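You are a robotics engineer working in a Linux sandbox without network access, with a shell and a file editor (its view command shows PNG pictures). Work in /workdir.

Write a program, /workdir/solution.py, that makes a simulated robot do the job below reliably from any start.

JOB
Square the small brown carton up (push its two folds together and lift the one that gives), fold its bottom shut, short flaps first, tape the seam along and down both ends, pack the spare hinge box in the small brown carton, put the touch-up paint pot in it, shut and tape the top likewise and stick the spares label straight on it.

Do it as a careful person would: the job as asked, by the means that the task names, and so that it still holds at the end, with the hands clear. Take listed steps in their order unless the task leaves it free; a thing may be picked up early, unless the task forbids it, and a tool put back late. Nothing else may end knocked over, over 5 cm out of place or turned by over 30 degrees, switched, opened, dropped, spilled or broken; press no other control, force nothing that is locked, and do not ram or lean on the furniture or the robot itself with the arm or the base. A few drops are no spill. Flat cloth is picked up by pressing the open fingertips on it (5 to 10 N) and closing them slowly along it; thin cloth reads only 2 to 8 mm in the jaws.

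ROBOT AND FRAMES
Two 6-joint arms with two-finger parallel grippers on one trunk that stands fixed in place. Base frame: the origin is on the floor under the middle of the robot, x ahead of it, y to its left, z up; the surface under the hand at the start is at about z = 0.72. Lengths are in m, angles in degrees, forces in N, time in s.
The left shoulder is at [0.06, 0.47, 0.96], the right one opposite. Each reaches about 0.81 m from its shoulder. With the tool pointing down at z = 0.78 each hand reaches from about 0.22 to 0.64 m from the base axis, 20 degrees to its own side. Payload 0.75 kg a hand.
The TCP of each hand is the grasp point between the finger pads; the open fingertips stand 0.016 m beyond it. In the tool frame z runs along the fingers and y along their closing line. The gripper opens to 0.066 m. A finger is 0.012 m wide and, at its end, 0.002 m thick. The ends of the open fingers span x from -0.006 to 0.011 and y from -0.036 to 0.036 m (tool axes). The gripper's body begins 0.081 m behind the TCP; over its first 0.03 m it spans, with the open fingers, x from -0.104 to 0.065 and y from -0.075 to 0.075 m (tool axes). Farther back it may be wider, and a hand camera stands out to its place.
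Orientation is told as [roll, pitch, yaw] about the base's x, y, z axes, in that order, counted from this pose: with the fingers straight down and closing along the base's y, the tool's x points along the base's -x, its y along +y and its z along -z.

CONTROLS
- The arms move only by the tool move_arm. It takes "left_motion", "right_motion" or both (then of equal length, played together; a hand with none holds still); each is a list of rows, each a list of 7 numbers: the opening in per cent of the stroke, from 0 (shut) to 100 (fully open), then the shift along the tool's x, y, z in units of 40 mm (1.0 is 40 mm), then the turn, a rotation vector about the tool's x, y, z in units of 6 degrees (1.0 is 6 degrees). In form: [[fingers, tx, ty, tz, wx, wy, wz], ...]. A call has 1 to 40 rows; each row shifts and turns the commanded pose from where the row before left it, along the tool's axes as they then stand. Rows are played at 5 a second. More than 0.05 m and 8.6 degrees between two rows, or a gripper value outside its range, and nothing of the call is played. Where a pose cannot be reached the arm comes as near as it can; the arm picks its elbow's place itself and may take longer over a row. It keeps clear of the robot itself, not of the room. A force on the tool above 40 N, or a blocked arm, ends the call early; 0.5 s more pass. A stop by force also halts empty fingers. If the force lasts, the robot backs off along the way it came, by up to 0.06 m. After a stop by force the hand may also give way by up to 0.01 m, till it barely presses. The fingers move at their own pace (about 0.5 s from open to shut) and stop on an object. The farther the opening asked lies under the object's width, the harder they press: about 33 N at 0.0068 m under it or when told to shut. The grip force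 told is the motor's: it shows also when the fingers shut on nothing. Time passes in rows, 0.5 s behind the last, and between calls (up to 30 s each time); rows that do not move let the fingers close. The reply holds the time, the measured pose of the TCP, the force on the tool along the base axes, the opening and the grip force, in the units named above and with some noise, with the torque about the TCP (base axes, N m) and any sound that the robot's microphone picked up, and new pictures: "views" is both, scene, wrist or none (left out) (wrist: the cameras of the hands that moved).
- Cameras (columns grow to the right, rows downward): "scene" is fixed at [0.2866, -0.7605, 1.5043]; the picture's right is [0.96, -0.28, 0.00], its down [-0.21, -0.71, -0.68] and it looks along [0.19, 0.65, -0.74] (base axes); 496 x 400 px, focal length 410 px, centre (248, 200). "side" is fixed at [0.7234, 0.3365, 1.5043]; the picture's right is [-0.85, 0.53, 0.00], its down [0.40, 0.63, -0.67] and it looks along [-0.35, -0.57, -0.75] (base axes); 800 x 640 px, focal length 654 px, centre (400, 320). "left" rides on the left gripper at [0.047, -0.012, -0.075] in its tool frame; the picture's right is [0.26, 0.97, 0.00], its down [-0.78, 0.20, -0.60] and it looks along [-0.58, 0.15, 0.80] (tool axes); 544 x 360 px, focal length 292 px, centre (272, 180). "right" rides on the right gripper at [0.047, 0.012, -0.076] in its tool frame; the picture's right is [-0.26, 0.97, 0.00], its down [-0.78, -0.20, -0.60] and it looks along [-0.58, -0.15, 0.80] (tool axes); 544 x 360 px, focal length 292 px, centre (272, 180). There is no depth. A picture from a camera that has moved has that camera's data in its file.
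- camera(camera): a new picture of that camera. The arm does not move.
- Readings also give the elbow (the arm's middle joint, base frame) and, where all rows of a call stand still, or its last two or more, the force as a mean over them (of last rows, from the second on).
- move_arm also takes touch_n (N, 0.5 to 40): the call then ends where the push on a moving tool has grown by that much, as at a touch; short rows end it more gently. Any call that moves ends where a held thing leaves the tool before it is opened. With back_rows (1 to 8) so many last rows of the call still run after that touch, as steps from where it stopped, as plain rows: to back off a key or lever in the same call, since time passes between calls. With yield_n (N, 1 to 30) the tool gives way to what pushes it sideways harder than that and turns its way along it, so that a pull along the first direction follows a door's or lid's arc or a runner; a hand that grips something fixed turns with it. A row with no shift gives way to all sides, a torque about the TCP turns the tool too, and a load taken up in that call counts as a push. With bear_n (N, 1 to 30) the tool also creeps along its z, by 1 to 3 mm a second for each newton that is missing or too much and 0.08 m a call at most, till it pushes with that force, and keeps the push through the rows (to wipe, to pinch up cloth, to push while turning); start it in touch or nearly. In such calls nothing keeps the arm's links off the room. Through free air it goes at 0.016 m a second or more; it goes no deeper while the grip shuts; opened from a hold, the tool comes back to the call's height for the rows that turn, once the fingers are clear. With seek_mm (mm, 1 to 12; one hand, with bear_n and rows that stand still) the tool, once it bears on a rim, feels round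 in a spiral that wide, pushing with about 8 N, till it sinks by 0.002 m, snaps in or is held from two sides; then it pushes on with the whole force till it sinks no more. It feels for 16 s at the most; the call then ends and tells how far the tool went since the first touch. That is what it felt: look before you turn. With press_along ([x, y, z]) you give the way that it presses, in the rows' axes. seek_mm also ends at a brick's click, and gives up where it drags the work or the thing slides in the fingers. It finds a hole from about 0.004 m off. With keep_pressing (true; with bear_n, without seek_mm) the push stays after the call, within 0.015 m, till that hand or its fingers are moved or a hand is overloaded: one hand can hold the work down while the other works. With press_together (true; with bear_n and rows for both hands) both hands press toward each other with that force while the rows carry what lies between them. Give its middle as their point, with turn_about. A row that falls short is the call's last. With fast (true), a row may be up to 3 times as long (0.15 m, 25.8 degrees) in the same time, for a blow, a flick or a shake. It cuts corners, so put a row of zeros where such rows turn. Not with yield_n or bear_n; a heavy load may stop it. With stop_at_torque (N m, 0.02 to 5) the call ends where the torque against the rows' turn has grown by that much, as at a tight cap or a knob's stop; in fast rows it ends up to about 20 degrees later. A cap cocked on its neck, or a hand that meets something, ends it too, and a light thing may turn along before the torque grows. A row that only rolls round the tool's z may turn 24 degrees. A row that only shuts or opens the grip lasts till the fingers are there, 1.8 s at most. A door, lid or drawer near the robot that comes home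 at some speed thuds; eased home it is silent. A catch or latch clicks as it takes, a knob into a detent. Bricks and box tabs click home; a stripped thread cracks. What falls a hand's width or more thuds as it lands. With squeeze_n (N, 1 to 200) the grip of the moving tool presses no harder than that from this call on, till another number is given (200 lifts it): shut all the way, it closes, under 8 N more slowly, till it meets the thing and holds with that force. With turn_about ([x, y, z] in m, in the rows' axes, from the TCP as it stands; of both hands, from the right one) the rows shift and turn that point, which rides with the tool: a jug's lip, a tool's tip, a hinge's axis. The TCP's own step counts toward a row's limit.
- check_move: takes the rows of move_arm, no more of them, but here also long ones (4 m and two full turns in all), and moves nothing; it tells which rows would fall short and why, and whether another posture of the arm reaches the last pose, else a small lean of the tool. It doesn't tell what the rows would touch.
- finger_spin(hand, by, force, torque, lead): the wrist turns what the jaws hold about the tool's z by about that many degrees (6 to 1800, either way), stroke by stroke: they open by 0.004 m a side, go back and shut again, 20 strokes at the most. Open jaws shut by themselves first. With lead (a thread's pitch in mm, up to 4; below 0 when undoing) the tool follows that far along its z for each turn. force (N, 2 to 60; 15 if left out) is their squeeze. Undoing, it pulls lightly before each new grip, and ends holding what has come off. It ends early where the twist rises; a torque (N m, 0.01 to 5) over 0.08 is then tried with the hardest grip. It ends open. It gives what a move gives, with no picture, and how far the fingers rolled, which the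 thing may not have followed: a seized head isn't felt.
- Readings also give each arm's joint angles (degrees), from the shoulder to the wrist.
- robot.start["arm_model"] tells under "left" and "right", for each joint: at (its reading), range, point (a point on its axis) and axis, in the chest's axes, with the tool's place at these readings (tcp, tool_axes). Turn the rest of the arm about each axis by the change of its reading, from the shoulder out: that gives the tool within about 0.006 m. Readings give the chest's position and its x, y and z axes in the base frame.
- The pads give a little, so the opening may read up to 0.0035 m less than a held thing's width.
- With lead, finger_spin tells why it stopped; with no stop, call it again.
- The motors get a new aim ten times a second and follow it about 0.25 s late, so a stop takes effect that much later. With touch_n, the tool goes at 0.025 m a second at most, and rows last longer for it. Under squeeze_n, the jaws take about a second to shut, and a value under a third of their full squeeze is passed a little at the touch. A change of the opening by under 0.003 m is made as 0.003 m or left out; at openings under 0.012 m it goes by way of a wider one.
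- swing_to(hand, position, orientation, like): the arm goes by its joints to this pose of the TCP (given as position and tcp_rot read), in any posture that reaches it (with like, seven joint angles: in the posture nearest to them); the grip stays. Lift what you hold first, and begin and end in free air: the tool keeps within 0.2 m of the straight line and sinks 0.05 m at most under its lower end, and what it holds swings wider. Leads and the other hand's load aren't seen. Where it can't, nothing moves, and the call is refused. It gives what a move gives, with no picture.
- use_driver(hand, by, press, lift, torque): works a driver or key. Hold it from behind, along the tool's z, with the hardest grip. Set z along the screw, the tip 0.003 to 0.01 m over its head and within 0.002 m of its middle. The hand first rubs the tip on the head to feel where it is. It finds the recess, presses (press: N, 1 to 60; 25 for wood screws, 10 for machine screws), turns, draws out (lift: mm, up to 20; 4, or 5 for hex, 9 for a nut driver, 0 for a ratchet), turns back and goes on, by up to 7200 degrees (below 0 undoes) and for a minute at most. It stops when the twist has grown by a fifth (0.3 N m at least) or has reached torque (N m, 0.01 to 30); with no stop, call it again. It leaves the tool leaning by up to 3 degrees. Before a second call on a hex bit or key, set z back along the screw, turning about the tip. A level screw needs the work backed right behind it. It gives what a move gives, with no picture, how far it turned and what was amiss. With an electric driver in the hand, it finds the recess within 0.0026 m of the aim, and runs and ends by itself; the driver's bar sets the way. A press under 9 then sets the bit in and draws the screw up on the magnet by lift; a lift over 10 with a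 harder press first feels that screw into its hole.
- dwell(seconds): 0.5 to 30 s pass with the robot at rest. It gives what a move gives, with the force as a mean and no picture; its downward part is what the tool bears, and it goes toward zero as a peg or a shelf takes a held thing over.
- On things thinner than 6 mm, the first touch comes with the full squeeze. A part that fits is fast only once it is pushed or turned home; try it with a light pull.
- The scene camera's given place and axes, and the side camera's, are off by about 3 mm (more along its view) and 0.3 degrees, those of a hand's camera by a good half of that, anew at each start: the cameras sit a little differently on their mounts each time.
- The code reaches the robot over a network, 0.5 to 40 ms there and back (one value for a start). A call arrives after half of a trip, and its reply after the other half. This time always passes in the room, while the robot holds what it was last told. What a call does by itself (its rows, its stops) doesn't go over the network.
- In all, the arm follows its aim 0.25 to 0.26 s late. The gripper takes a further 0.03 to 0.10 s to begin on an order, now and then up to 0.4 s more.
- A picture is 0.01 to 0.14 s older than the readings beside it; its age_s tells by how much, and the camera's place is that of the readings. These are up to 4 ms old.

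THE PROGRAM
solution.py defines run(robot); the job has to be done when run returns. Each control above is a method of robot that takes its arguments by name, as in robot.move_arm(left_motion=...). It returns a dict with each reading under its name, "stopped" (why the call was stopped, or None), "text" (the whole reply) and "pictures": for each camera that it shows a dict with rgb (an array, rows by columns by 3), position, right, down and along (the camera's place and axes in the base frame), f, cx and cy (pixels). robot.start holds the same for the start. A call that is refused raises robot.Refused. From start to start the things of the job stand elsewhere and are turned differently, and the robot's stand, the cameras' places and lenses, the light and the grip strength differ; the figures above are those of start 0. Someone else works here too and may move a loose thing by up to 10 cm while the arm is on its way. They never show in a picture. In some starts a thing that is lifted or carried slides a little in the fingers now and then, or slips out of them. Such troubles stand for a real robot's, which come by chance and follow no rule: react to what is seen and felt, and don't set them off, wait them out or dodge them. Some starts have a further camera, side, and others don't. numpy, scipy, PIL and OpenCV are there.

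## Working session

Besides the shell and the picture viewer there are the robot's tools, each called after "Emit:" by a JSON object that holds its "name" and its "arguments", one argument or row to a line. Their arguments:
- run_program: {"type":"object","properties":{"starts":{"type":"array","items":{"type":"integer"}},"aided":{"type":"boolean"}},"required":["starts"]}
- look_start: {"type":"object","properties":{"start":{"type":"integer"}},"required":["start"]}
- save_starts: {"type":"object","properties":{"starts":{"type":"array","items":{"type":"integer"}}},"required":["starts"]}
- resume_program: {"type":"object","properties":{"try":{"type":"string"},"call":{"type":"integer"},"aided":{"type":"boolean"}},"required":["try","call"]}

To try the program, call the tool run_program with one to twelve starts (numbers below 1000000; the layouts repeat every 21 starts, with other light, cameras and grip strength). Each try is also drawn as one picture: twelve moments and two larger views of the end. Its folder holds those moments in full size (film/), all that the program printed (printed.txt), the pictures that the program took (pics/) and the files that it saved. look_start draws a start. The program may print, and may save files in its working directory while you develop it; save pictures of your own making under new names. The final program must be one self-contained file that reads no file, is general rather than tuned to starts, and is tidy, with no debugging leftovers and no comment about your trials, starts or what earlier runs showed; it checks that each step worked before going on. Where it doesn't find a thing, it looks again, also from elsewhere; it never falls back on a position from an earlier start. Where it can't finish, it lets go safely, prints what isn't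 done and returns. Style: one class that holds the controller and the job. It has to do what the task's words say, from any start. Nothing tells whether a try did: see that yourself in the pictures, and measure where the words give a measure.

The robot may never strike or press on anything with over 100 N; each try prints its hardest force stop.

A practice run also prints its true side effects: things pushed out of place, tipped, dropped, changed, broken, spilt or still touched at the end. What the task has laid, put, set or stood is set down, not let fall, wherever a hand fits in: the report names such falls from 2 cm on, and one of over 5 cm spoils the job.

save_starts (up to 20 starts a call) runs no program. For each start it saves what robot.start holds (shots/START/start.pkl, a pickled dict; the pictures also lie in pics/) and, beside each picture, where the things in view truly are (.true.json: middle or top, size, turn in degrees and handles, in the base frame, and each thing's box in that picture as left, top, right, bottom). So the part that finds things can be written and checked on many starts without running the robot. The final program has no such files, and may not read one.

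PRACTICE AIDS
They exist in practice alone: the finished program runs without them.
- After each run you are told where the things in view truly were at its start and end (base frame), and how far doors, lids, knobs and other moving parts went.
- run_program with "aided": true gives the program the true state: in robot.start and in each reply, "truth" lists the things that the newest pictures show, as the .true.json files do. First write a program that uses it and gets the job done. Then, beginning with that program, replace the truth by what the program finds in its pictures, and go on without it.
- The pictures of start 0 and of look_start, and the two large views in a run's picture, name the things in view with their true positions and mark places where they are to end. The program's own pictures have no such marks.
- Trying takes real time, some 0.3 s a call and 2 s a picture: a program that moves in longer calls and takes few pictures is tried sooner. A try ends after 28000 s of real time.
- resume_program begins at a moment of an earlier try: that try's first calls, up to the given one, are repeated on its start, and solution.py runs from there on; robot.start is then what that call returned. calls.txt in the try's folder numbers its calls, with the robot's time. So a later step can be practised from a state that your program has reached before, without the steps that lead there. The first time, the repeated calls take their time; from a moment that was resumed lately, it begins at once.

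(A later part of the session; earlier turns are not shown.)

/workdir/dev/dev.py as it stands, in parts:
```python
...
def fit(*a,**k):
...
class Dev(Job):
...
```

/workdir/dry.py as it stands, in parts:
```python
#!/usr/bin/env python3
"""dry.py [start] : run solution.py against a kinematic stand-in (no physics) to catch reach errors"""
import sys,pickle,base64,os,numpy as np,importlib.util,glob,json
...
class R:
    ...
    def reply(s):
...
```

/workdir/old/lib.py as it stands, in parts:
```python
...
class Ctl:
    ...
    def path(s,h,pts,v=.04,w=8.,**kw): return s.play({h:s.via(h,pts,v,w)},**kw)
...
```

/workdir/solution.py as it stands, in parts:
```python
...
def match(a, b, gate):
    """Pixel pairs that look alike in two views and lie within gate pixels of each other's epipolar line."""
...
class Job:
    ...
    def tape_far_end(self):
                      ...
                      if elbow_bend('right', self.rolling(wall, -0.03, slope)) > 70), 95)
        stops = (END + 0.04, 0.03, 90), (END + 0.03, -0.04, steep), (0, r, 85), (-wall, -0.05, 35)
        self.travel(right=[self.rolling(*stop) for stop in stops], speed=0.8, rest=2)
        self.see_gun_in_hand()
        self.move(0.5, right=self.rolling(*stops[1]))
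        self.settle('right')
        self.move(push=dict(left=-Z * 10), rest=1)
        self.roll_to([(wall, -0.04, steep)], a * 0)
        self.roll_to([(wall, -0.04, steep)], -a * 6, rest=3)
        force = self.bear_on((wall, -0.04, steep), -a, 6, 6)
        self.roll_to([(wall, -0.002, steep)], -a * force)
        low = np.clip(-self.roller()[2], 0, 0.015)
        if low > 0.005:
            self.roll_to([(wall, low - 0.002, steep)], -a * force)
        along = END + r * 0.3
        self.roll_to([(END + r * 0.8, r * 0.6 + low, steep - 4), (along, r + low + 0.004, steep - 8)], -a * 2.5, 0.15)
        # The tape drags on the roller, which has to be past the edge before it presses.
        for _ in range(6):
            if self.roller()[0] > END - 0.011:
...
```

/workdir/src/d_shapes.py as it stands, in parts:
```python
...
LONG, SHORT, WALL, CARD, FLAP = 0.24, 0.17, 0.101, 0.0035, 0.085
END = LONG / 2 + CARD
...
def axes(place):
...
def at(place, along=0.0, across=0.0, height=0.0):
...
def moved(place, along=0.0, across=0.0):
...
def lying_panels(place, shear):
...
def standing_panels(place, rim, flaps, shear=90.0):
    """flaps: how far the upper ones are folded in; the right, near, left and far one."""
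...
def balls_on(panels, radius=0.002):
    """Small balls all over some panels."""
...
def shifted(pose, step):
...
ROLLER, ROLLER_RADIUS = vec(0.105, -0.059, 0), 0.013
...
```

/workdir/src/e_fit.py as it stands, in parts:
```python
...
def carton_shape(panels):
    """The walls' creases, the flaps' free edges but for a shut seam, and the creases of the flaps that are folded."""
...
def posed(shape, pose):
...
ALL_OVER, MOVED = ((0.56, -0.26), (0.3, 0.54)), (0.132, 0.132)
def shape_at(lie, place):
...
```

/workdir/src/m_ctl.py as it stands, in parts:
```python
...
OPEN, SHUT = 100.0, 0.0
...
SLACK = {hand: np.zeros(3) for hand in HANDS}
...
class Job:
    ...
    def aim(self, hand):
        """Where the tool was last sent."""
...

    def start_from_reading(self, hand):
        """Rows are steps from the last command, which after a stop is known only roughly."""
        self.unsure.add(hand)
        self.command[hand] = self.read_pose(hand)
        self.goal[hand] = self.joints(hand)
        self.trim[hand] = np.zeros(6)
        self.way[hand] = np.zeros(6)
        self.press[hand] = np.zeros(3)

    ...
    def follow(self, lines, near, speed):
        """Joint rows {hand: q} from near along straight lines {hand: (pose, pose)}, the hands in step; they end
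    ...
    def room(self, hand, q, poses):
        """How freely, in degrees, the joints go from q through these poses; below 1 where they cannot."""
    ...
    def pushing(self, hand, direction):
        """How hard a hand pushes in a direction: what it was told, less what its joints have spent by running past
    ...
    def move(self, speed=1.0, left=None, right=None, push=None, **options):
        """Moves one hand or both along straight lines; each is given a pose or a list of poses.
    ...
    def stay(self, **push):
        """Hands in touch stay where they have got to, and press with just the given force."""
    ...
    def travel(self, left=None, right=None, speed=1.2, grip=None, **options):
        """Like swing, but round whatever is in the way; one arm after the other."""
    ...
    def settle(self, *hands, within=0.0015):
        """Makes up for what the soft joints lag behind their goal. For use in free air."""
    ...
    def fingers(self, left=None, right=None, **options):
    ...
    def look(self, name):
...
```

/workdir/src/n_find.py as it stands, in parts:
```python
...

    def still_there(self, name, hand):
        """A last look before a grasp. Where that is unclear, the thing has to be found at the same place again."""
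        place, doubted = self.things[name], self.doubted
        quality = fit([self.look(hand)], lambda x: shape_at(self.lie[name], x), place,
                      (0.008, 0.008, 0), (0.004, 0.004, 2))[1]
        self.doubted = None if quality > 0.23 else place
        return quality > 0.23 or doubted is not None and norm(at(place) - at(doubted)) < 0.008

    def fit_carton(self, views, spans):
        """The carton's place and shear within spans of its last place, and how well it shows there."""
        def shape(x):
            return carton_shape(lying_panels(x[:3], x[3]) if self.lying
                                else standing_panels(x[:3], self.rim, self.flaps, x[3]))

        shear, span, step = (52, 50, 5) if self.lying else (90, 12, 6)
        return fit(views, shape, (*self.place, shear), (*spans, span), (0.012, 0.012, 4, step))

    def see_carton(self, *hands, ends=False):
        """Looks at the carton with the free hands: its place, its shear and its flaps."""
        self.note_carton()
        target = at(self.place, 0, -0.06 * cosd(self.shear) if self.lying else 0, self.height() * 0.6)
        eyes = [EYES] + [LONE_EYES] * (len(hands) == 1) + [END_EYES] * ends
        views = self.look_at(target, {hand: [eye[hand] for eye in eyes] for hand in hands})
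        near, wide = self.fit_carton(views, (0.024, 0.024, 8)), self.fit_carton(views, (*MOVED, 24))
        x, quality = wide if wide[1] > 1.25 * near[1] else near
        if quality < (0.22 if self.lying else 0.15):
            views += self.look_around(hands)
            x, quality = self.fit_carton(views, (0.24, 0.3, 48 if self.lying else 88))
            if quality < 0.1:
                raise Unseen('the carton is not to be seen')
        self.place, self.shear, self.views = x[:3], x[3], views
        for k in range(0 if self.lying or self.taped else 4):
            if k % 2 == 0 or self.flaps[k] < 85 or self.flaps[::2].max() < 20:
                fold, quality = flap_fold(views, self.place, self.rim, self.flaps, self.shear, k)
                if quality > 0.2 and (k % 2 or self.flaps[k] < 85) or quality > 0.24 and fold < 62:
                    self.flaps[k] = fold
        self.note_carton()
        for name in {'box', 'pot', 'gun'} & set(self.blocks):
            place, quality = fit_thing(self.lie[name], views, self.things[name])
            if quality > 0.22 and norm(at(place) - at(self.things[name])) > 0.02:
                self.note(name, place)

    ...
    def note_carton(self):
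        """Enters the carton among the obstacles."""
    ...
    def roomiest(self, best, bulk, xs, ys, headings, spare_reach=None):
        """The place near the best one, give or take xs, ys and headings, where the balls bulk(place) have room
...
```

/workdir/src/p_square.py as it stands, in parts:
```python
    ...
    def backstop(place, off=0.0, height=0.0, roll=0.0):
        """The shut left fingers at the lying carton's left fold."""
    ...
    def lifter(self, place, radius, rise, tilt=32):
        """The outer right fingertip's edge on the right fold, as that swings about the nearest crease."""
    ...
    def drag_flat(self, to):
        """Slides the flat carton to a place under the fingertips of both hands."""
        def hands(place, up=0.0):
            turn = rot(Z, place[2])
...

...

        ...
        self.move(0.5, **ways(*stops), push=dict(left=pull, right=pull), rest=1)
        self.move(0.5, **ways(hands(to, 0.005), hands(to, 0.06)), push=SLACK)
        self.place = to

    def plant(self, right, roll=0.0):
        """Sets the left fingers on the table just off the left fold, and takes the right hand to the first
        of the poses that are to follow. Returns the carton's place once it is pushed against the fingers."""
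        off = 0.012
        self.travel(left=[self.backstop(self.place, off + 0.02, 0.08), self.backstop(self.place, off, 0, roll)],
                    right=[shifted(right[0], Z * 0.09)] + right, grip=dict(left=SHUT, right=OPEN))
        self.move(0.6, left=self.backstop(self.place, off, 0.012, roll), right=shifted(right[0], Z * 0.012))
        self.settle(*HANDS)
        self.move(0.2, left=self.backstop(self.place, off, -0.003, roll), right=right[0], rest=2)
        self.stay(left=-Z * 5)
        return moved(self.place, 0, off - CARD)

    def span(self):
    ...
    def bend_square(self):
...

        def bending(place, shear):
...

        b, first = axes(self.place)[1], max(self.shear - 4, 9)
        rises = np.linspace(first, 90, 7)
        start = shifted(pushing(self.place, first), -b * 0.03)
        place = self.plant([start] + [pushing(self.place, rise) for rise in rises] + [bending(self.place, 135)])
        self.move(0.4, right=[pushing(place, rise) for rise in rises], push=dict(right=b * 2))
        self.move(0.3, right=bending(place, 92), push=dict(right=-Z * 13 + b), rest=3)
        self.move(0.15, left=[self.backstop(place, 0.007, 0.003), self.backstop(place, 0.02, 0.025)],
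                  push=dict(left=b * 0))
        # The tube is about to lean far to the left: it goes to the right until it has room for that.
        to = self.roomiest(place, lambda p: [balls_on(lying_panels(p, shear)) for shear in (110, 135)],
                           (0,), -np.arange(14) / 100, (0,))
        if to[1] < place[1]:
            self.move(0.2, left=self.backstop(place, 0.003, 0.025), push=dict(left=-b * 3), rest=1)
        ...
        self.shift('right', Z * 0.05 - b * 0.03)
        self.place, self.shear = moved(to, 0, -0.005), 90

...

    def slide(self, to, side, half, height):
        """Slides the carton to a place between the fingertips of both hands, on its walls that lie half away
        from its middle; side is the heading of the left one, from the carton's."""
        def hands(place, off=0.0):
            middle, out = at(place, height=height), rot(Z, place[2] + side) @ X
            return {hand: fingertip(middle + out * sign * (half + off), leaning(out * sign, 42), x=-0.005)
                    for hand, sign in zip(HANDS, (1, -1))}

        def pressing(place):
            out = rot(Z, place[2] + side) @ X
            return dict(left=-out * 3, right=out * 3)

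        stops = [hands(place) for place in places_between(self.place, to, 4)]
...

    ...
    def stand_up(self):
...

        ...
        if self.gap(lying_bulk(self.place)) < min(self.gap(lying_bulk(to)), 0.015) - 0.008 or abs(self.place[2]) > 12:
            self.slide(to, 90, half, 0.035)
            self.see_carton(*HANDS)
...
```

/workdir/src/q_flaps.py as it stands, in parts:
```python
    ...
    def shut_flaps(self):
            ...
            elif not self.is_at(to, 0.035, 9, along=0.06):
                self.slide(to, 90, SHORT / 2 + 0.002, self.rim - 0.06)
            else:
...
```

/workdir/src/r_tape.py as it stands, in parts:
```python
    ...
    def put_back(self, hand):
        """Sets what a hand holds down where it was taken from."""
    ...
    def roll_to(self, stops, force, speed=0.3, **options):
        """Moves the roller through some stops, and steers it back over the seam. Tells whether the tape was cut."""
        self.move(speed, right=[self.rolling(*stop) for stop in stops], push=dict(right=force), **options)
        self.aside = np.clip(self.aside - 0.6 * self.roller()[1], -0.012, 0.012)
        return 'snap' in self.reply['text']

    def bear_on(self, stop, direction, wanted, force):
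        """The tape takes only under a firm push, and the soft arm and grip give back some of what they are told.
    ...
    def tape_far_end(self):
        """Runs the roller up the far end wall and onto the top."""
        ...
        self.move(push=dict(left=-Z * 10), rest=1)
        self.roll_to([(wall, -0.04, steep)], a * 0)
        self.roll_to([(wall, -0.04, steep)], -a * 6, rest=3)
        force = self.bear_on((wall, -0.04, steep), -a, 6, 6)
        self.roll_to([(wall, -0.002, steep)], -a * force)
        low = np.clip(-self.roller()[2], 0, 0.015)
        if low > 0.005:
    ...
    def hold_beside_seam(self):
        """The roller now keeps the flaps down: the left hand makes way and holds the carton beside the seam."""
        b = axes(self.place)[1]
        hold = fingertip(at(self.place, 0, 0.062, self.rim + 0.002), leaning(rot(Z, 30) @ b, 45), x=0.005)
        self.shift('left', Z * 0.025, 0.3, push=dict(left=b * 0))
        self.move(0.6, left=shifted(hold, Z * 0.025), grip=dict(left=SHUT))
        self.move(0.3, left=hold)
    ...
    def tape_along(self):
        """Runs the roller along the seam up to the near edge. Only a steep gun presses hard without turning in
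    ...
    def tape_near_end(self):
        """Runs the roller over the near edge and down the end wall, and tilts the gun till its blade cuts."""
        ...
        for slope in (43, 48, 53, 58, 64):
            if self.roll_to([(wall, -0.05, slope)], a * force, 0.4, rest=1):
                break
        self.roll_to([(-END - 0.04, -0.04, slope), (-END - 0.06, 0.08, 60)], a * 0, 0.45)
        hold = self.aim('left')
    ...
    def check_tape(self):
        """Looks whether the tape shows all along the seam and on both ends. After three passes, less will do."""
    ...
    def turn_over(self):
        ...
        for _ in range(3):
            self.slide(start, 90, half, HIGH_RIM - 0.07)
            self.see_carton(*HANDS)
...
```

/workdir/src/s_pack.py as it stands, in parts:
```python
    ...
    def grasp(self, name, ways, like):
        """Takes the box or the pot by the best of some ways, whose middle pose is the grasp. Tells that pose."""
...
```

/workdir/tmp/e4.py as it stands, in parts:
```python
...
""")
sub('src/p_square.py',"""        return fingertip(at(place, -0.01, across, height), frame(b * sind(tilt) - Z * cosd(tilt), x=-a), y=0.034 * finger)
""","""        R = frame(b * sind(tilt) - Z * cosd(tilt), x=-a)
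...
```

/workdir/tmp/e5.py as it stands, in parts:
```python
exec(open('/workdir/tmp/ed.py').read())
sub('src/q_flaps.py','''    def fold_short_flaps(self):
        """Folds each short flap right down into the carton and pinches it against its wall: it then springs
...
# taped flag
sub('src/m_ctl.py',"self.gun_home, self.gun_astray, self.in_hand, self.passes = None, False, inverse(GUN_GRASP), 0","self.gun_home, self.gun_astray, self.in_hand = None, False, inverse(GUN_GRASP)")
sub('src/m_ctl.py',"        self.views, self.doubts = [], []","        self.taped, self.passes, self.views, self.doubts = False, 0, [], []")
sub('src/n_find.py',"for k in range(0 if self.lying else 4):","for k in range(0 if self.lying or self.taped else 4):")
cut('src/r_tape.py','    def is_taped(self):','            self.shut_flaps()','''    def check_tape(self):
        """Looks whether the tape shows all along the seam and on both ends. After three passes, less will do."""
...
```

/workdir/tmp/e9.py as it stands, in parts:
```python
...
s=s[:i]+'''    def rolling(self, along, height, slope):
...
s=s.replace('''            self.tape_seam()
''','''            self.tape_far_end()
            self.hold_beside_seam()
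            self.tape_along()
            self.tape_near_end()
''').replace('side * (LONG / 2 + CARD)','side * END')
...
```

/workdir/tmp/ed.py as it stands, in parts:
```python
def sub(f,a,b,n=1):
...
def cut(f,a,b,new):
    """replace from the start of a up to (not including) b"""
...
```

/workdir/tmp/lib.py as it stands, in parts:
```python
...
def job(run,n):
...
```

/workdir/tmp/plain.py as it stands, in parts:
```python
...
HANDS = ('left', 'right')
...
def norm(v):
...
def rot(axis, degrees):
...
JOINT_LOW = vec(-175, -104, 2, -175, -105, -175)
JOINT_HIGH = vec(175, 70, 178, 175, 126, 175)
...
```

```bash
cd /workdir && python3 tmp/tr.py 095_start1025 560 575 | cut -c1-150; cat tmp/ta.py; for r in 093 094 095; do python3 tmp/ta.py $r; done | cut -c1-200
```

```text
#560 gun in hand [-82 -25 -8] 51.5 true [-81 -24 -7] 52.1 roller err [0 0 3]
#561 tape_far_end:1917 R[2 -2 7][-11 -4 -7] [388 -90 -32][90 92 90 91] roller[172 -8 43] GAM52 m[171 -9 45] F0.5 Z0.3/-0 B86
#562 tape_far_end:1917 R[2 -1 7][-10 -4 -7] roller[169 5 35] GAM52 m[169 4 37] F0.6 Z0.9/-0 B89
#566 gun in hand [-83 -26 -9] 52.2 true [-83 -28 -10] 51.6 roller err [0 0 -3]
#567 tape_far_end:1919 R[1 -1 7][-14 -4 -7] roller[156 3 -35] GAM51 m[158 4 -34] F0.4 Z-1.4/-0 B77
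#568 tape_far_end:1920 R[1 0 2][-14 -3 -6] roller[153 1 -38] GAM51 m[154 2 -38] F0.1 Z0.3/-0 B76
#569 tape_far_end:1920 R[0 -1 -2][8 2 -3] roller[152 -3 -42] GAM51 m[153 -1 -42] F0.2 Z-0.2/-0 B75
#570 tape_far_end:1920 R[0 -1 -3][6 2 -5] roller[152 -4 -43] GAM51 m[154 -2 -43] F0.0 Z0.7/-0 B75
#571 tape_far_end:1921 L[-1 2 -2][-4 6 19] roller[152 -4 -43] GAM51 m[154 -2 -43] F0.0 Z0.8/-0 B75
#572 tape_far_end:1922 R[1 -2 -5][17 5 -5] roller[137 -3 -44] GAM51 m[138 -2 -45] F0.5 Z-0.4/-0 B75
#573 TEXT tape_far_end:1923 heard: rip
#573 tape_far_end:1923 R[-4 2 -5][16 1 -4] roller[136 -2 -48] GAM52 m[128 -2 -43] F5.3 Z1.8/0 B78
#574 tape_far_end:1924 R[-7 4 -2][1 -4 -5] roller[137 -2 -47] GAM51 m[124 0 -40] F5.7 Z2.1/0 B79
#575 TEXT tape_far_end:1925 heard: rip
#575 tape_far_end:1925 R[-9 6 -8][6 -2 -10] roller[136 0 -15] GAM51 m[119 0 -7] F5.1 Z2.9/0 B80
import re,glob,sys
for pat in sys.argv[1:]:
  for f in sorted(glob.glob(f'runs/{pat}*/trace.txt')):
    passes=[]; 
    for l in open(f):
        m=re.search(r'(tape_\w+):\d+.*roller\[(\S+) (\S+) (\S+)\] GAM(\S+) m\[(\S+) (\S+) (\S+)\] F(\S+) Z(\S+)/\S+ B(\S+)',l)
        if not m: continue
        k=m[1]; v=list(map(float,m.groups()[1:]))
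        if k=='tape_far_end' and (not passes or passes[-1]['tape_along']): passes.append(dict(tape_far_end=[],tape_along=[],tape_near_end=[]))
        passes[-1][k].append(v)
    out=[]
    for p in passes:
        A=p['tape_along']; N=p['tape_near_end'][:-1]; F=p['tape_far_end']
        if not A or not N: continue
        out.append(f"far{max(v[0]-v[4] for v in F if v[2]<0):3.0f} lag{max(v[0]-v[4] for v in A):3.0f} B{min(v[9] for v in A):.0f} Z{max(v[8] for v in A):2.0f} y{max(abs(v[1]) for v in A):2.0f} near{min(v[0]-v[4] for v in N):4.0f} y{max(abs(v[1]) for v in N):2.0f} dG{A[0][3]-min(v[3] for v in N):2.0f}")
    print(f.split('/')[1][9:].ljust(4),' | '.join(out))
1008 far  7 lag -1 B88 Z 8 y 9 near  -9 y14 dG 2 | far 10 lag  2 B88 Z11 y 3 near -12 y 6 dG 1
1009 far 13 lag  2 B88 Z12 y 4 near -13 y12 dG 2 | far 15 lag  5 B87 Z10 y 4 near -11 y 7 dG 1
1010 far 19 lag  0 B88 Z 9 y 6 near -13 y11 dG 1 | far 14 lag  2 B87 Z12 y 4 near -13 y 6 dG 0
1014 far 22 lag  2 B88 Z15 y 2 near -13 y13 dG 2 | far 17 lag  3 B88 Z13 y 3 near -11 y10 dG 0
1015 far  9 lag  3 B87 Z12 y 2 near -11 y 7 dG 3 | far  9 lag  3 B87 Z14 y 4 near -12 y 5 dG 1
1016 far 11 lag  2 B88 Z 8 y 4 near -13 y 8 dG 2 | far 12 lag  4 B87 Z 9 y 4 near -12 y10 dG 1
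1017 far 13 lag  4 B87 Z10 y 2 near -11 y 5 dG 3 | far 11 lag  3 B87 Z10 y 4 near -13 y12 dG 0
1018 far 18 lag  0 B88 Z13 y 4 near -16 y 8 dG 3 | far 20 lag  0 B88 Z13 y 1 near -14 y12 dG 1
1019 far 21 lag  2 B87 Z10 y 5 near -14 y 8 dG 2 | far 24 lag  2 B87 Z12 y 4 near -14 y 7 dG 2
1020 far 16 lag -2 B88 Z13 y 6 near -15 y 9 dG 1 | far 15 lag  3 B87 Z10 y 6 near -13 y 8 dG 2
1021 far 12 lag  1 B88 Z12 y 3 near -13 y 5 dG 2 | far  8 lag  0 B87 Z12 y 2 near -13 y 8 dG 1
1022 far 20 lag  4 B88 Z 9 y 2 near -13 y10 dG 3 | far 20 lag  4 B87 Z11 y 2 near -11 y15 dG 1
1023 far  9 lag  3 B87 Z10 y 2 near -10 y 8 dG 3 | far  9 lag  0 B88 Z14 y 3 near -16 y 8 dG 1
1024 far 21 lag  1 B88 Z13 y 6 near -17 y12 dG 1 | far 24 lag  4 B87 Z12 y 4 near -16 y 7 dG 1
1025 far 22 lag  1 B88 Z 8 y 3 near -12 y 8 dG 3 | far 22 lag  1 B88 Z14 y 4 near -12 y 7 dG 1 | far 18 lag  0 B87 Z14 y 3 near -14 y 5 dG 2
1026 far 22 lag  1 B88 Z10 y 8 near -16 y11 dG 2 | far 26 lag  0 B88 Z14 y 6 near -18 y12 dG 3
1027 far 17 lag  3 B88 Z 8 y 4 near -13 y11 dG 2 | far 16 lag  1 B87 Z12 y 4 near -14 y11 dG 2
1028 far 11 lag  4 B88 Z13 y 6 near -10 y10 dG 1 | far 13 lag  3 B87 Z14 y 2 near -12 y13 dG 1
2016 far 16 lag  5 B88 Z10 y 6 near -13 y 5 dG 3 | far 12 lag  3 B89 Z11 y 3 near -13 y11 dG 0
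2017 far  9 lag  3 B87 Z12 y 3 near -11 y 9 dG 2 | far 11 lag  5 B87 Z12 y 6 near -10 y 9 dG 1
2018 far 12 lag  2 B87 Z 8 y 7 near -12 y11 dG 2 | far 13 lag  3 B87 Z12 y 6 near -11 y10 dG 2
```

```bash
cd /workdir && cat > tmp/rip.py <<'EOF'
import re,glob,sys
for pat in sys.argv[1:]:
  for f in sorted(glob.glob(f'runs/{pat}*/trace.txt')):
    src=open(f.replace('trace.txt','solution.py')).read().split('\n')
    out=[];cur=None;heard={}
    for l in open(f):
        m=re.match(r'#(\d+) TEXT tape_far_end:(\d+) heard: (.*)',l)
        if m: heard[m[1]]=m[3]
        m=re.match(r'#(\d+) tape_far_end:(\d+).*roller\[(\S+) (\S+) (\S+)\].* F(\S+) ',l)
        if m:
            t=src[int(m[2])-1]; h=''.join(w[0] for w in heard.get(m[1],'').replace(',','').split()) or '-'
            if '-a * 6, rest=3' in t: cur=[]; out.append(cur)
            if cur is not None and any(k in t for k in('-a * 6','bear_on','-a * force','-Z * 9')): cur.append(('^' if '(wall, -0.002' in t else 'T' if '-Z * 9' in t else '')+h+(f'{m[6]}' if '(wall, -0.002' in t else ''))
        m=re.match(r'#\d+ tape (0.1365|0.1585) (\S+)',l)
        if m and cur is not None: cur.append(m[2])
        if m and m[1]=='0.1585': cur=None
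    print(f.split('/')[1][9:].ljust(4),' | '.join(' '.join(c) for c in out))
EOF
python3 tmp/rip.py 088 089 090 093 094 095
```

```text
211  r - ^r5.7 Tr 0.87 0.86 | r - ^r5.4 - Tr 0.9 0.89
233  r ^r5.7 Tr 0.87 0.86 | r ^r5.5 - Tr 0.84 0.82
276  r ^r5.7 Tr 0.9 0.89 | r - ^r5.5 - Tr 0.89 0.88
319  r ^r6.0 Tr 0.84 0.8 | r ^r5.1 - T- 0.85 0.79
341  r - ^r6.0 Tr 0.91 0.92 | r - ^r5.7 - Tr 0.93 0.92
363  r - ^r5.8 Tr 0.87 0.88 | r - ^r5.6 - Tr 0.86 0.87
406  r - ^r6.1 Tr 0.93 0.94 | r - ^r5.7 - T- 0.92 0.87
428  r ^r5.7 Tr 0.89 0.92 | r - ^r5.8 - Tr 0.93 0.88
233  r ^r5.6 Tr 0.85 0.85 | r ^r5.6 - Tr 0.88 0.87
450  r ^r5.7 - Tr 0.96 0.89 | r - ^r5.7 - Tr 0.89 0.87
472  r ^r5.6 - Tr 0.85 0.86 | r - - ^r5.6 - Tr 0.87 0.77
494  r - ^r5.6 r T- 0.84 0.85 | r ^r5.1 r T- 0.94 0.89
516  r ^r5.5 Tr 0.9 0.88 | r ^r5.2 r T- 0.88 0.8
538  r ^r5.1 Tr 0.92 0.89 | r ^r5.8 - Tr 0.9 0.88
560  r ^r5.6 Tr 0.9 0.85 | r - - ^r5.9 - Tr 0.87 0.83
582  r - ^r5.4 Tr 0.88 0.84 | r sr - ^sr6.1 - Tr 0.9 0.89 | r - - ^r5.9 Tr 0.85 0.86
582  - rsr ^sr5.7 - Tr 0.86 0.86
1008 r ^r6.1 Tr 0.82 0.83 | r ^r5.2 - Tr 0.9 0.86
1009 r - ^r5.7 Tr 0.82 0.78 | r - ^r5.4 - Tr 0.85 0.83
1010 r - - ^r5.8 Tr 0.86 0.83 | r srsr ^r5.6 - Tr 0.88 0.85
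1014 r - - ^r5.9 Tr 0.92 0.89 | r - ^r5.2 - Tr 0.9 0.87
1015 r ^r5.7 - T- 0.92 0.89 | r ^r5.6 - Tr 0.89 0.81
1016 r ^r5.0 Tr 0.9 0.89 | r - ^r6.0 - Tr 0.92 0.88
1017 r - ^r5.6 - Tr 0.97 1.0 | r ^r5.7 - T- 0.9 0.87
1018 r - ^r5.4 Tr 0.87 0.84 | r - sr ^sr5.9 Tr 0.87 0.81
1019 r - - ^r5.9 Tr 0.87 0.86 | r - - ^r5.7 - Tr 0.9 0.9
1020 r - ^r5.4 Tr 0.92 0.9 | r - ^r5.1 - Tr 0.92 0.88
1021 r - ^r5.8 - Tr 0.94 0.89 | r ^r5.5 - Tr 0.96 0.92
1022 - r ^r4.9 Tr 0.91 0.88 | r - ^r5.4 - Tr 0.87 0.83
1023 r ^r4.8 Tr 0.91 0.9 | r - ^r5.8 - Tr 0.89 0.9
1024 r - - ^r5.9 Tr 0.81 0.85 | r sr - ^sr6.1 Tr 0.86 0.83
1025 - r - ^r5.3 Tr 0.91 0.92 | r - ^-4.7 - Tsr 0.0 0.01 | r - ^r5.1 - Tr 0.91 0.86
1026 r - - ^r5.6 Tr 0.94 0.91 | r sr - ^sr5.7 Tr 0.91 0.91
1027 r - ^r5.5 Tr 0.96 0.94 | r - ^r5.5 - Tr 0.93 0.91
1028 r ^r5.5 Tr 0.88 0.91 | r - ^r5.9 - Tr 0.91 0.84
2016 r - ^r5.5 Tr 0.99 0.98 | r ^r4.9 - T- 0.92 0.93
2017 r - ^r5.8 - T- 0.85 0.83 | r ^r5.4 r T- 0.91 0.92
2018 r - ^r5.7 Tr 0.88 0.87 | r - ^r5.6 - Tr 0.9 0.84
```

```bash
cd /workdir && cat > tmp/sl.py <<'EOF'
import re,glob,sys,numpy as np
for pat in sys.argv[1:]:
  for f in sorted(glob.glob(f'runs/{pat}*/trace.txt')):
    last=None; slid=False
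    for l in open(f):
        if re.match(r'#\d+ slide:',l): slid=True
        m=re.match(r'#\d+ see (\w+):\d+ \[(.*?)\] (\d+) off \[(.*?)\] q \[(.*?)\]',l)
        if not m: continue
        p=np.array(m[2].split(),float); off=np.array(m[4].split(),float)
        if slid:
            to=p-off; t=np.radians(to[2]); a=np.array([np.cos(t),np.sin(t)]); b=np.array([-a[1],a[0]])
            print(f.split('/')[1][9:],m[1][:6],'asked a %.0f b %.0f t %.0f'%((to-last)[:2]@a,(to-last)[:2]@b,(to-last)[2]),'| off a %.0f b %.0f t %.0f'%(off[:2]@a,off[:2]@b,off[2]),'q',m[5])
        slid=False; last=p
EOF
python3 tmp/sl.py 093 094 095
```

```text
1008 stand_ asked a -3 b 93 t 2 | off a 5 b 3 t 0 q 28 28
1008 turn_o asked a 6 b -9 t 22 | off a -6 b 3 t 0 q 30 30
1009 stand_ asked a -19 b 72 t 5 | off a 24 b 2 t 0 q 27 27
1009 turn_o asked a -12 b -7 t 22 | off a 12 b 1 t 0 q 24 24
1010 turn_o asked a 2 b -11 t 21 | off a -11 b 1 t 0 q 31 31
1014 turn_o asked a 7 b -3 t 21 | off a -13 b 1 t 1 q 30 30
1015 turn_o asked a -0 b -11 t 24 | off a 2 b 2 t 0 q 28 28
1016 turn_o asked a 4 b -7 t 22 | off a -11 b 1 t 0 q 30 30
1017 turn_o asked a 7 b -8 t 24 | off a -12 b 1 t 0 q 31 31
1018 turn_o asked a 7 b 0 t 22 | off a -8 b 2 t 0 q 29 29
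1019 stand_ asked a -19 b 82 t 5 | off a 11 b -3 t 0 q 29 29
1019 turn_o asked a 5 b 4 t 16 | off a 5 b 0 t 1 q 25 25
1020 turn_o asked a 9 b 1 t 20 | off a -8 b -1 t 0 q 28 28
1021 turn_o asked a 7 b -6 t 22 | off a -9 b 2 t 0 q 30 30
1022 stand_ asked a -3 b 82 t 1 | off a 6 b 2 t 0 q 27 27
1022 turn_o asked a 10 b -2 t 22 | off a -2 b 3 t 0 q 25 25
1023 turn_o asked a 12 b -7 t 23 | off a -16 b 2 t 0 q 26 26
1024 stand_ asked a -20 b 81 t 4 | off a 8 b 4 t 1 q 23 23
1024 turn_o asked a 1 b -10 t 19 | off a -2 b 2 t 0 q 27 27
1025 turn_o asked a 7 b -6 t 22 | off a -17 b 2 t 0 q 29 29
1026 stand_ asked a -26 b 67 t 18 | off a 42 b 0 t 0 q 16 21 24
1026 turn_o asked a 3 b -4 t 20 | off a -0 b 2 t 0 q 26 26
1027 stand_ asked a -2 b 85 t 2 | off a 6 b 1 t 0 q 31 31
1027 turn_o asked a 7 b -3 t 22 | off a -0 b 2 t 0 q 27 27
1028 stand_ asked a -3 b 89 t 0 | off a 3 b -2 t 0 q 32 32
1028 turn_o asked a 2 b -4 t 21 | off a 2 b 2 t 0 q 28 28
2016 stand_ asked a 4 b 94 t 1 | off a -2 b 0 t -1 q 29 29
2016 turn_o asked a 6 b -2 t 24 | off a -2 b -0 t 0 q 28 28
2017 stand_ asked a -16 b 64 t 6 | off a 20 b 0 t 0 q 29 29
2017 turn_o asked a -5 b -11 t 20 | off a 10 b 3 t 0 q 25 25
2018 turn_o asked a 5 b -15 t 21 | off a -12 b 2 t 0 q 32 32
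```

```bash
cd /workdir && grep -n "RECOVER\|room bend\|see \|STOP" runs/095_start1026/trace.txt | head -20 | cut -c1-220; grep -h "room bend_square" runs/09[345]*/trace.txt | awk '{print $4,$5,$6,$7,$8}' | tr '\n' ';'; grep -h "room squaring" runs/09[345]*/trace.txt | awk '{print $4,$5,$6}' | sort | uniq -c | tr '\n' ';'
```

```text
22:#38 see square_up:1530 [331 -107 1] 3 off [-4 3 1] q [30 30] err [-3 -2 1] 2 []
50:#67 see square_up:1530 [334 -100 0] 16 off [4 -2 -1] q [30 30] err [-2 -2 0] 15 []
64:#80 room bend_square [334 -171 0] [22 21]
67:#82 RECOVER ['square_up:1525', 'bend_square:1507', 'move:1006', 'by_lines:936'] C[344 -93 722] -89 t0 w90
75:#93 see recover:2265 [372 -51 -17] 40 off [38 48 -17] q [8 30] err [-3 -2 0] 40 []
87:#103 room bend_square [374 -153 -17] [33 23]
100:#119 see square_up:1530 [361 -167 -18] 91 off [-12 -10 -1] q [27 27] err [-2 -2 0] 91 []
122:#155 see stand_up:1624 [377 -100 0] 88 off [42 0 0] q [16 21 24] err [0 -1 0] 88 []
148:#176 see stand_up:1629 [344 -90 -90] 91 off [-6 0 0] q [24 24] 0:-3/19 1:1/24 2:0/34 3:1/30 err [-1 0 0] 90 [1 0 0 0]
162:#190 see shut_flaps:1778 [340 -80 -30] 94 off [0 0 0] q [28 28] 0:0/31 1:0/29 2:0/36 3:1/32 err [-1 0 0] 87 [0 0 0 0]
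174:#202 STOP fold_short_flaps:1713 stopped in row 8 (right hand): the held thing left the tool; the commanded pose is now the
181:#213 see shut_flaps:1784 [340 -84 -26] 93 off [0 -4 4] q [21 21] 0:-1/29 1:103/19 2:-2/35 3:84/17 err [-2 -1 1] 88 [-1 104 -1 104]
195:#229 see fold_long_flaps:1757 [352 -81 -24] 92 off [12 3 2] q [19 19] 0:90/25 2:1/30 err [-1 -2 0] 88 [90 96 1 95]
207:#243 see fold_long_flaps:1766 [350 -84 -24] 92 off [-2 -3 0] q [26 26] 0:89/36 2:91/41 err [-1 -2 0] 88 [90 97 90 95]
275:#311 see check_tape:1997 [352 -76 -24] 91 off [2 7 0] q [23 23] 0:73/17 2:78/11 err [-1 -2 0] 88 [90 96 90 95]
301:#326 see turn_over:2045 [355 -78 -4] 92 off [0 2 0] q [26 26] err [1 -1 0] 88 [90 96 90 94]
338:#359 see turn_over:2053 [346 -88 4] 88 off [2 -3 0] q [25 25] 0:1/38 1:0/22 2:1/26 3:2/24 err [-1 -1 0] 88 [0 0 1 1]
364:#392 see pack:2127 [346 -88 4] 88 off [0 0 0] q [28 28] 0:1/43 1:0/24 2:1/27 3:2/24 err [-1 -1 0] 88 [1 0 1 1]
388:#421 see pack:2127 [346 -88 4] 88 off [0 0 0] q [26 26] 0:1/42 1:0/23 2:1/28 3:2/24 err [-1 -1 0] 88 [1 0 0 1]
402:#435 see shut_flaps:1778 [378 -92 -34] 88 off [-2 -2 0] q [26 26] 0:2/33 1:0/27 2:-1/28 3:2/33 err [-2 -2 0] 88 [1 0 1 1]
[339 -182 0] [26 21];[358 -103 -5] [36 22];[340 -74 1] [25 20];[342 -35 0] [29 29];[333 -160 2] [16 16];[337 -43 1] [23 22];[337 -53 0] [23 22];[338 -40 1] [24 24];[356 -145 -4] [35 22];[336 -164 0] [24 21];[336 -31 0] [24 24];[339 -163 -1] [25 21];[339 -83 0] [26 20];[356 -153 -4] [37 22];[338 -38 1] [24 19];[334 -171 0] [22 21];[374 -153 -17] [33 23];[338 -170 -1] [23 22];[338 -171 0] [25 21];[335 -184 0] [22 22];[355 -96 -5] [33 20];[342 -93 -1] [27 23];      3 [335 -100 0];     19 [335 -110 0];      6 [335 -50 0];     22 [335 -60 0];      3 [335 -80 0];      6 [350 -60 -4];      6 [350 -80 -4];
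```

```bash
cd /workdir && cat > tmp/bs.py <<'EOF'
exec(open('tmp/lib.py').read())
import re,os
for run in sorted(glob.glob('runs/09[45]_*')):
    name=os.path.basename(run)
    for l in open(run+'/trace.txt'):
        m=re.match(r'#(\d+) room bend_square \[(.*?)\]',l)
        if not m: continue
        j=job(name,int(m[1])); to=np.array(m[2].split(),float)*(.001,.001,1); place=moved(j.place,0,.012-CARD)
        rows=j.follow({'left':(j.aim('left'),j.backstop(to,.003,.025))},{'left':j.goal['left']},.4)
        print(name[9:],np.round(place*(1000,1000,1)),m[2],np.round(j.goal['left']),None if rows[-1] is None else np.round(rows[-1]['left']),'room',round(j.room('left',j.goal['left'],[j.backstop(to,.003,.025)])))
print(JOINT_LOW,JOINT_HIGH)
EOF
python3 tmp/bs.py
```

```text
1014 [342. -35.  -0.] 342 -35 0 [ 46.  31. 125. 127.  22. -61.] [ 49.  32. 123. 128.  20. -60.] room 22
1015 [333. -60.   2.] 333 -160 2 [ 53.  32. 124. 141.  18. -69.] [ 62.  42. 100.  94.   5. -14.] room 7
1016 [337. -43.   1.] 337 -43 1 [ 50.  31. 125. 137.  19. -64.] [ 52.  32. 122. 137.  17. -62.] room 19
1017 [337. -43.   0.] 337 -53 0 [ 50.  31. 125. 131.  19. -67.] [ 52.  33. 120. 128.  16. -62.] room 18
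1018 [338. -40.   1.] 338 -40 1 [ 48.  30. 126. 137.  19. -62.] [ 50.  31. 123. 137.  17. -60.] room 19
1019 [356. -65.  -4.] 356 -145 -4 [ 44.  34. 117. 114.  19. -44.] [54. 42. 98. 87. 12. -7.] room 14
1020 [336. -94.   0.] 336 -164 0 [ 53.  34. 116. 134.  14. -49.] [60. 42. 97. 91.  6.  1.] room 8
1021 [336. -31.   0.] 336 -31 0 [ 47.  30. 128. 133.  20. -67.] [ 49.  31. 125. 133.  18. -65.] room 20
1022 [339. -83.  -1.] 339 -163 -1 [ 52.  33. 118. 128.  15. -54.] [60. 42. 97. 81.  7. -0.] room 9
1023 [339. -43.   0.] 339 -83 0 [ 48.  31. 125. 136.  20. -64.] [ 54.  35. 115. 130.  14. -53.] room 16
1024 [356. -63.  -4.] 356 -153 -4 [ 45.  34. 116. 110.  20. -43.] [55. 43. 95. 75. 14.  1.] room 16
1025 [338. -38.   1.] 338 -38 1 [ 48.  30. 127. 135.  18. -64.] [ 50.  31. 124. 136.  16. -63.] room 18
1026 [334. -91.   0.] 334 -171 0 [ 54.  34. 118. -46. -16. 121.] [  61.   42.   97. -100.   -8. -178.] room -281
1026 [374. -43. -17.] 374 -153 -17 [ 35.  39. 105.  75.  30. -29.] [48. 49. 83. 59. 27.  1.] room 21
1027 [338. -90.  -1.] 338 -170 -1 [ 52.  34. 116. 126.  15. -51.] [60. 43. 95. 73.  8. 10.] room 10
1028 [338. -91.   0.] 338 -171 0 [ 53.  33. 117. 134.  13. -57.] [60. 42. 97. 81.  5.  2.] room 7
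2016 [335. -94.  -0.] 335 -184 0 [ 54.  34. 116. 127.  14. -52.] [62. 44. 93. 54.  7. 29.] room 8
2017 [355. -46.  -5.] 355 -96 -5 [ 43.  34. 118. 110.  21. -45.] [ 50.  38. 107.  99.  16. -28.] room 18
2018 [342. -43.  -1.] 342 -93 -1 [ 45.  31. 124. 129.  21. -59.] [ 52.  36. 112. 121.  14. -45.] room 16
[-175. -104.    2. -175. -105. -175.] [175.  70. 178. 175. 126. 175.]
```

```bash
cd /workdir && cp -r src old/src_095 && cat > tmp/e1.py <<'EOF'
exec(open('/workdir/tmp/ed.py').read())
cut('src/n_find.py','    def still_there','    def see_carton','''    def still_there(self, name, hand):
        """A last look before a grasp. Where that is unclear, the thing has to be found at the same place again."""
        place, doubted = self.things[name], self.doubted
        x, quality = fit([self.look(hand)], lambda x: posed(shape_at(self.lie[name], x[:3]), (Z * x[3], np.eye(3))),
                         (*place, 0), (0.008, 0.008, 0, 0.004), (0.004, 0.004, 2, 0.004))
        shows = quality > 0.24 and norm(at(x) - at(place)) < 0.013
        self.doubted = None if shows else place
        return shows or doubted is not None and norm(at(place) - at(doubted)) < 0.008

    def fit_carton(self, views, spans):
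        """The carton's place and shear within spans of its last place, and how well it shows there."""
        def shape(x):
            return carton_shape(lying_panels(x[:3], x[3]) if self.lying
                                else standing_panels(x[:3], self.rim, self.flaps, x[3]))

        if not self.lying:
            shear, span, step = 90, 12, 6
        elif spans[0] < MOVED[0]:
            shear, span, step = max(self.shear, 22), 20, 5
        else:
            shear, span, step = 52, 50, 5
        return fit(views, shape, (*self.place, shear), (*spans, span), (0.012, 0.012, 4, step))

''')
sub('src/p_square.py','''    def plant(self, right, roll=0.0):
        """Sets the left fingers on the table just off the left fold, and takes the right hand to the first
        of the poses that are to follow. Returns the carton's place once it is pushed against the fingers."""
        off = 0.012
        self.travel(left=[self.backstop(self.place, off + 0.02, 0.08), self.backstop(self.place, off, 0, roll)],
                    right=[shifted(right[0], Z * 0.09)] + right, grip=dict(left=SHUT, right=OPEN))
        self.move(0.6, left=self.backstop(self.place, off, 0.012, roll), right=shifted(right[0], Z * 0.012))
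        self.settle(*HANDS)
        self.move(0.2, left=self.backstop(self.place, off, -0.003, roll), right=right[0], rest=2)
        self.stay(left=-Z * 5)
        return moved(self.place, 0, off - CARD)
''','''    def plant(self, place, left, right, roll=0.0):
        """Sets the left fingers on the table, where the carton will lie against them once it is at a place.
        left and right are the poses that are to follow; the right hand goes to its first one."""
        self.travel(left=[self.backstop(place, CARD + 0.02, 0.08), self.backstop(place, CARD, 0, roll)] + left,
                    right=[shifted(right[0], Z * 0.09)] + right, grip=dict(left=SHUT, right=OPEN))
        self.move(0.6, left=self.backstop(place, CARD, 0.012, roll), right=shifted(right[0], Z * 0.012))
        self.settle(*HANDS)
        self.move(0.2, left=self.backstop(place, CARD, -0.003, roll), right=right[0], rest=2)
        self.stay(left=-Z * 5)
''')
sub('src/p_square.py','''        b = axes(self.place)[1]
        start = self.lifter(self.place, SHORT + 0.012, -0.8)
        place = self.plant([shifted(start, -Z * 0.003), self.lifter(self.place, 0.163, 75)], roll)
''','''        b, place = axes(self.place)[1], moved(self.place, 0, 0.012 - CARD)
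        start = self.lifter(self.place, SHORT + 0.012, -0.8)
        self.plant(place, [], [shifted(start, -Z * 0.003), self.lifter(self.place, 0.163, 75)], roll)
''')
sub('src/p_square.py','''        b, first = axes(self.place)[1], max(self.shear - 4, 9)
        rises = np.linspace(first, 90, 7)
        start = shifted(pushing(self.place, first), -b * 0.03)
        place = self.plant([start] + [pushing(self.place, rise) for rise in rises] + [bending(self.place, 135)])
        self.move(0.4, right=[pushing(place, rise) for rise in rises], push=dict(right=b * 2))
''','''        b, place = axes(self.place)[1], moved(self.place, 0, 0.012 - CARD)
        # The tube is going to lean far to the left: before that, it goes to the right until it has the room.
        to = self.roomiest(place, lambda p: [balls_on(lying_panels(p, shear)) for shear in (110, 135)],
                           (0,), -np.arange(14) / 100, (0,))
        rises = np.linspace(max(self.shear - 4, 9), 90, 7)
        arc = [pushing(place, rise) for rise in rises]
        self.plant(place, [self.backstop(to, 0.003, 0.025)],
                   [shifted(pushing(self.place, rises[0]), -b * 0.03), *arc, bending(to, 90), bending(to, 135)])
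        self.shear = 90
        self.note_carton()
        self.move(0.4, right=arc, push=dict(right=b * 2))
''')
sub('src/p_square.py','''        # The tube is about to lean far to the left: it goes to the right until it has room for that.
        to = self.roomiest(place, lambda p: [balls_on(lying_panels(p, shear)) for shear in (110, 135)],
                           (0,), -np.arange(14) / 100, (0,))
''','')
sub('src/p_square.py','self.place, self.shear = moved(to, 0, -0.005), 90','self.place = moved(to, 0, -0.005)')
sub('src/p_square.py','''    def slide(self, to, side, half, height):
        """Slides the carton to a place between the fingertips of both hands, on its walls that lie half away
        from its middle; side is the heading of the left one, from the carton's."""
        def hands(place, off=0.0):
            middle, out = at(place, height=height), rot(Z, place[2] + side) @ X
''','''    def slide(self, to, half, height):
        """Slides the carton to a place between the fingertips of both hands, on its left and right walls, which
        lie half away from its middle. It turns and goes sideways with them, but hardly along these walls."""
        def hands(place, off=0.0):
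            middle, out = at(place, height=height), axes(place)[1]
''')
sub('src/p_square.py','''            out = rot(Z, place[2] + side) @ X
            return dict(left=-out * 3, right=out * 3)
''','''            return dict(left=-axes(place)[1] * 3, right=axes(place)[1] * 3)
''')
sub('src/p_square.py','''push=SLACK)
        self.place = to

    @staticmethod
    def pinching''','''push=SLACK)
        self.place = moved(to, (at(self.place) - at(to)) @ axes(to)[0])

    @staticmethod
    def pinching''')
sub('src/p_square.py','self.slide(to, 90, half','self.slide(to, half')
sub('src/q_flaps.py','self.slide(to, 90, SHORT','self.slide(to, SHORT')
sub('src/r_tape.py','self.slide(start, 90, half','self.slide(start, half')
sub('src/m_ctl.py','''    def start_from_reading(self''','''    def heard(self, sound):
        return sound in self.reply['text'].partition('heard:')[2].partition('\\n')[0]

    def start_from_reading(self''')
sub('src/r_tape.py','''and steers it back over the seam. Tells whether the tape was cut."""''','''and steers it back over the seam."""''')
sub('src/r_tape.py','''        return 'snap' in self.reply['text']
''','')
sub('src/r_tape.py','''            if self.roll_to([(wall, -0.05, slope)], a * force, 0.4, rest=1):
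''','''            self.roll_to([(wall, -0.05, slope)], a * force, 0.4, rest=1)
            if self.heard('snap'):
''')
sub('src/r_tape.py','''        self.roll_to([(wall, -0.04, steep)], a * 0)
        self.roll_to([(wall, -0.04, steep)], -a * 6, rest=3)
        force = self.bear_on((wall, -0.04, steep), -a, 6, 6)
        self.roll_to([(wall, -0.002, steep)], -a * force)
''','''        for wanted in (6, 6.5, 7):
            self.roll_to([(wall, -0.04, steep)], a * 0)
            self.roll_to([(wall, -0.04, steep)], -a * 6, rest=3)
            force = self.bear_on((wall, -0.04, steep), -a, wanted, 6)
            self.roll_to([(wall, -0.002, steep)], -a * force)
            if self.heard('rip') or wanted == 7:
                break
            # No tape is unrolling, so its end has not stuck.
            self.roll_to([(wall + 0.008, -0.002, steep)], a * 0)
            self.roll_to([(wall + 0.008, -0.04, steep)], a * 0)
''')
EOF
python3 tmp/e1.py && grep -n "^def at\b\|^def at(\|^def moved\|^def axes\|^MOVED\|^CARD\|CARD *=" -A3 src/*.py | head -40; grep -h "heard" runs/095_start1025/trace.txt | head -3; cat dev/x.py mk.py dryall.sh
```

```text
src/d_shapes.py:13:def axes(place):
src/d_shapes.py-14-    a = vec(cosd(place[2]), sind(place[2]), 0)
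src/d_shapes.py-15-    return a, np.cross(Z, a)
src/d_shapes.py-16-
--
src/d_shapes.py:18:def at(place, along=0.0, across=0.0, height=0.0):
src/d_shapes.py-19-    a, b = axes(place)
src/d_shapes.py-20-    return vec(place[0], place[1], TABLE + height) + a * along + b * across
src/d_shapes.py-21-
--
src/d_shapes.py:23:def moved(place, along=0.0, across=0.0):
src/d_shapes.py-24-    return vec(*at(place, along, across)[:2], place[2])
src/d_shapes.py-25-
src/d_shapes.py-26-
#235 TEXT tape_far_end:1924 heard: rip
#237 TEXT tape_far_end:1925 heard: rip
#240 TEXT tape_far_end:1936 heard: rip
def experiment(c):
    if STATE:
        skip=[c.stage-1]; persist=c.persist; c.see_all=lambda:None; c.stage=0
        def later(*a):
            if skip[0]>0: skip[0]-=1; c.stage+=1
            else: persist(*a)
        Dev.persist_,Dev.persist=Dev.persist,lambda s,*a:later(*a); persist=lambda *a:Dev.persist_(c,*a); del c.see_all; Dev.see_all=lambda s:None
    c.work()
#!/usr/bin/env python3
"""mk.py exp1.py [exp2.py ...] [@try:call]  -> solution.py (dev build)"""
import sys,glob,pickle,base64
src=''.join(open(f).read() for f in sorted(glob.glob('/workdir/src/[a-y]_*.py')))
state=[]; files=[]
for a in sys.argv[1:]:
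    if a[0]=='@':
        t,n=a[1:].split(':'); d=glob.glob(f'/workdir/runs/{t}*')[0]
        state.append(base64.b64encode(pickle.load(open(d+'/states.pkl','rb'))[int(n)]).decode()); print(d)
    else: files.append(a)
out=src+f'\nSTATE={state!r}\n'+open('/workdir/dev/dev.py').read()+''.join(open(f).read() for f in files)
compile(out,'solution.py','exec'); open('/workdir/solution.py','w').write(out)
#!/bin/bash
cd /workdir; seq 0 19 | xargs -P2 -I{} sh -c './dry.py {} | grep "ERR\|WARN\|RECOV\|Giving\|again" | cut -c1-260 | sed "s/^/{}: /"'
```

```bash
cd /workdir && awk 'length>120{print FILENAME": "FNR}' src/*.py; ./mk.py dev/x.py && time ./dryall.sh
```

```text
real	2m57.853s
user	5m47.293s
sys	0m3.994s
```

```bash
cd /workdir && cat > dev/e60.py <<'EOF'
import inspect
def experiment(c):
    a, wall, steep = axes(c.place)[0], END + ROLLER_RADIUS, 104
    c.roll_to([(wall + 0.008, -0.002, steep)], a * 0)
    c.roll_to([(wall + 0.008, -0.04, steep)], a * 0)
    mv=Dev.move; aside=c.aside
    def skip(s,*a,**k):
        if traceback.extract_stack()[-2].name=='tape_far_end': s.aside=aside; return
        return mv(s,*a,**k)
    keep={k:getattr(Dev,k) for k in('travel','see_gun_in_hand','settle','move')}
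    for k in keep: setattr(Dev,k,skip if k=='move' else lambda *a,**k:None)
    c.tape_far_end()
    for k,v in keep.items(): setattr(Dev,k,v)
    c.hold_beside_seam(); c.tape_along(); c.tape_near_end(); c.put_back('right'); c.check_tape(); print(c.taped)
EOF
./mk.py dev/e60.py @095_start1025:502
```

```text
/workdir/runs/095_start1025
```

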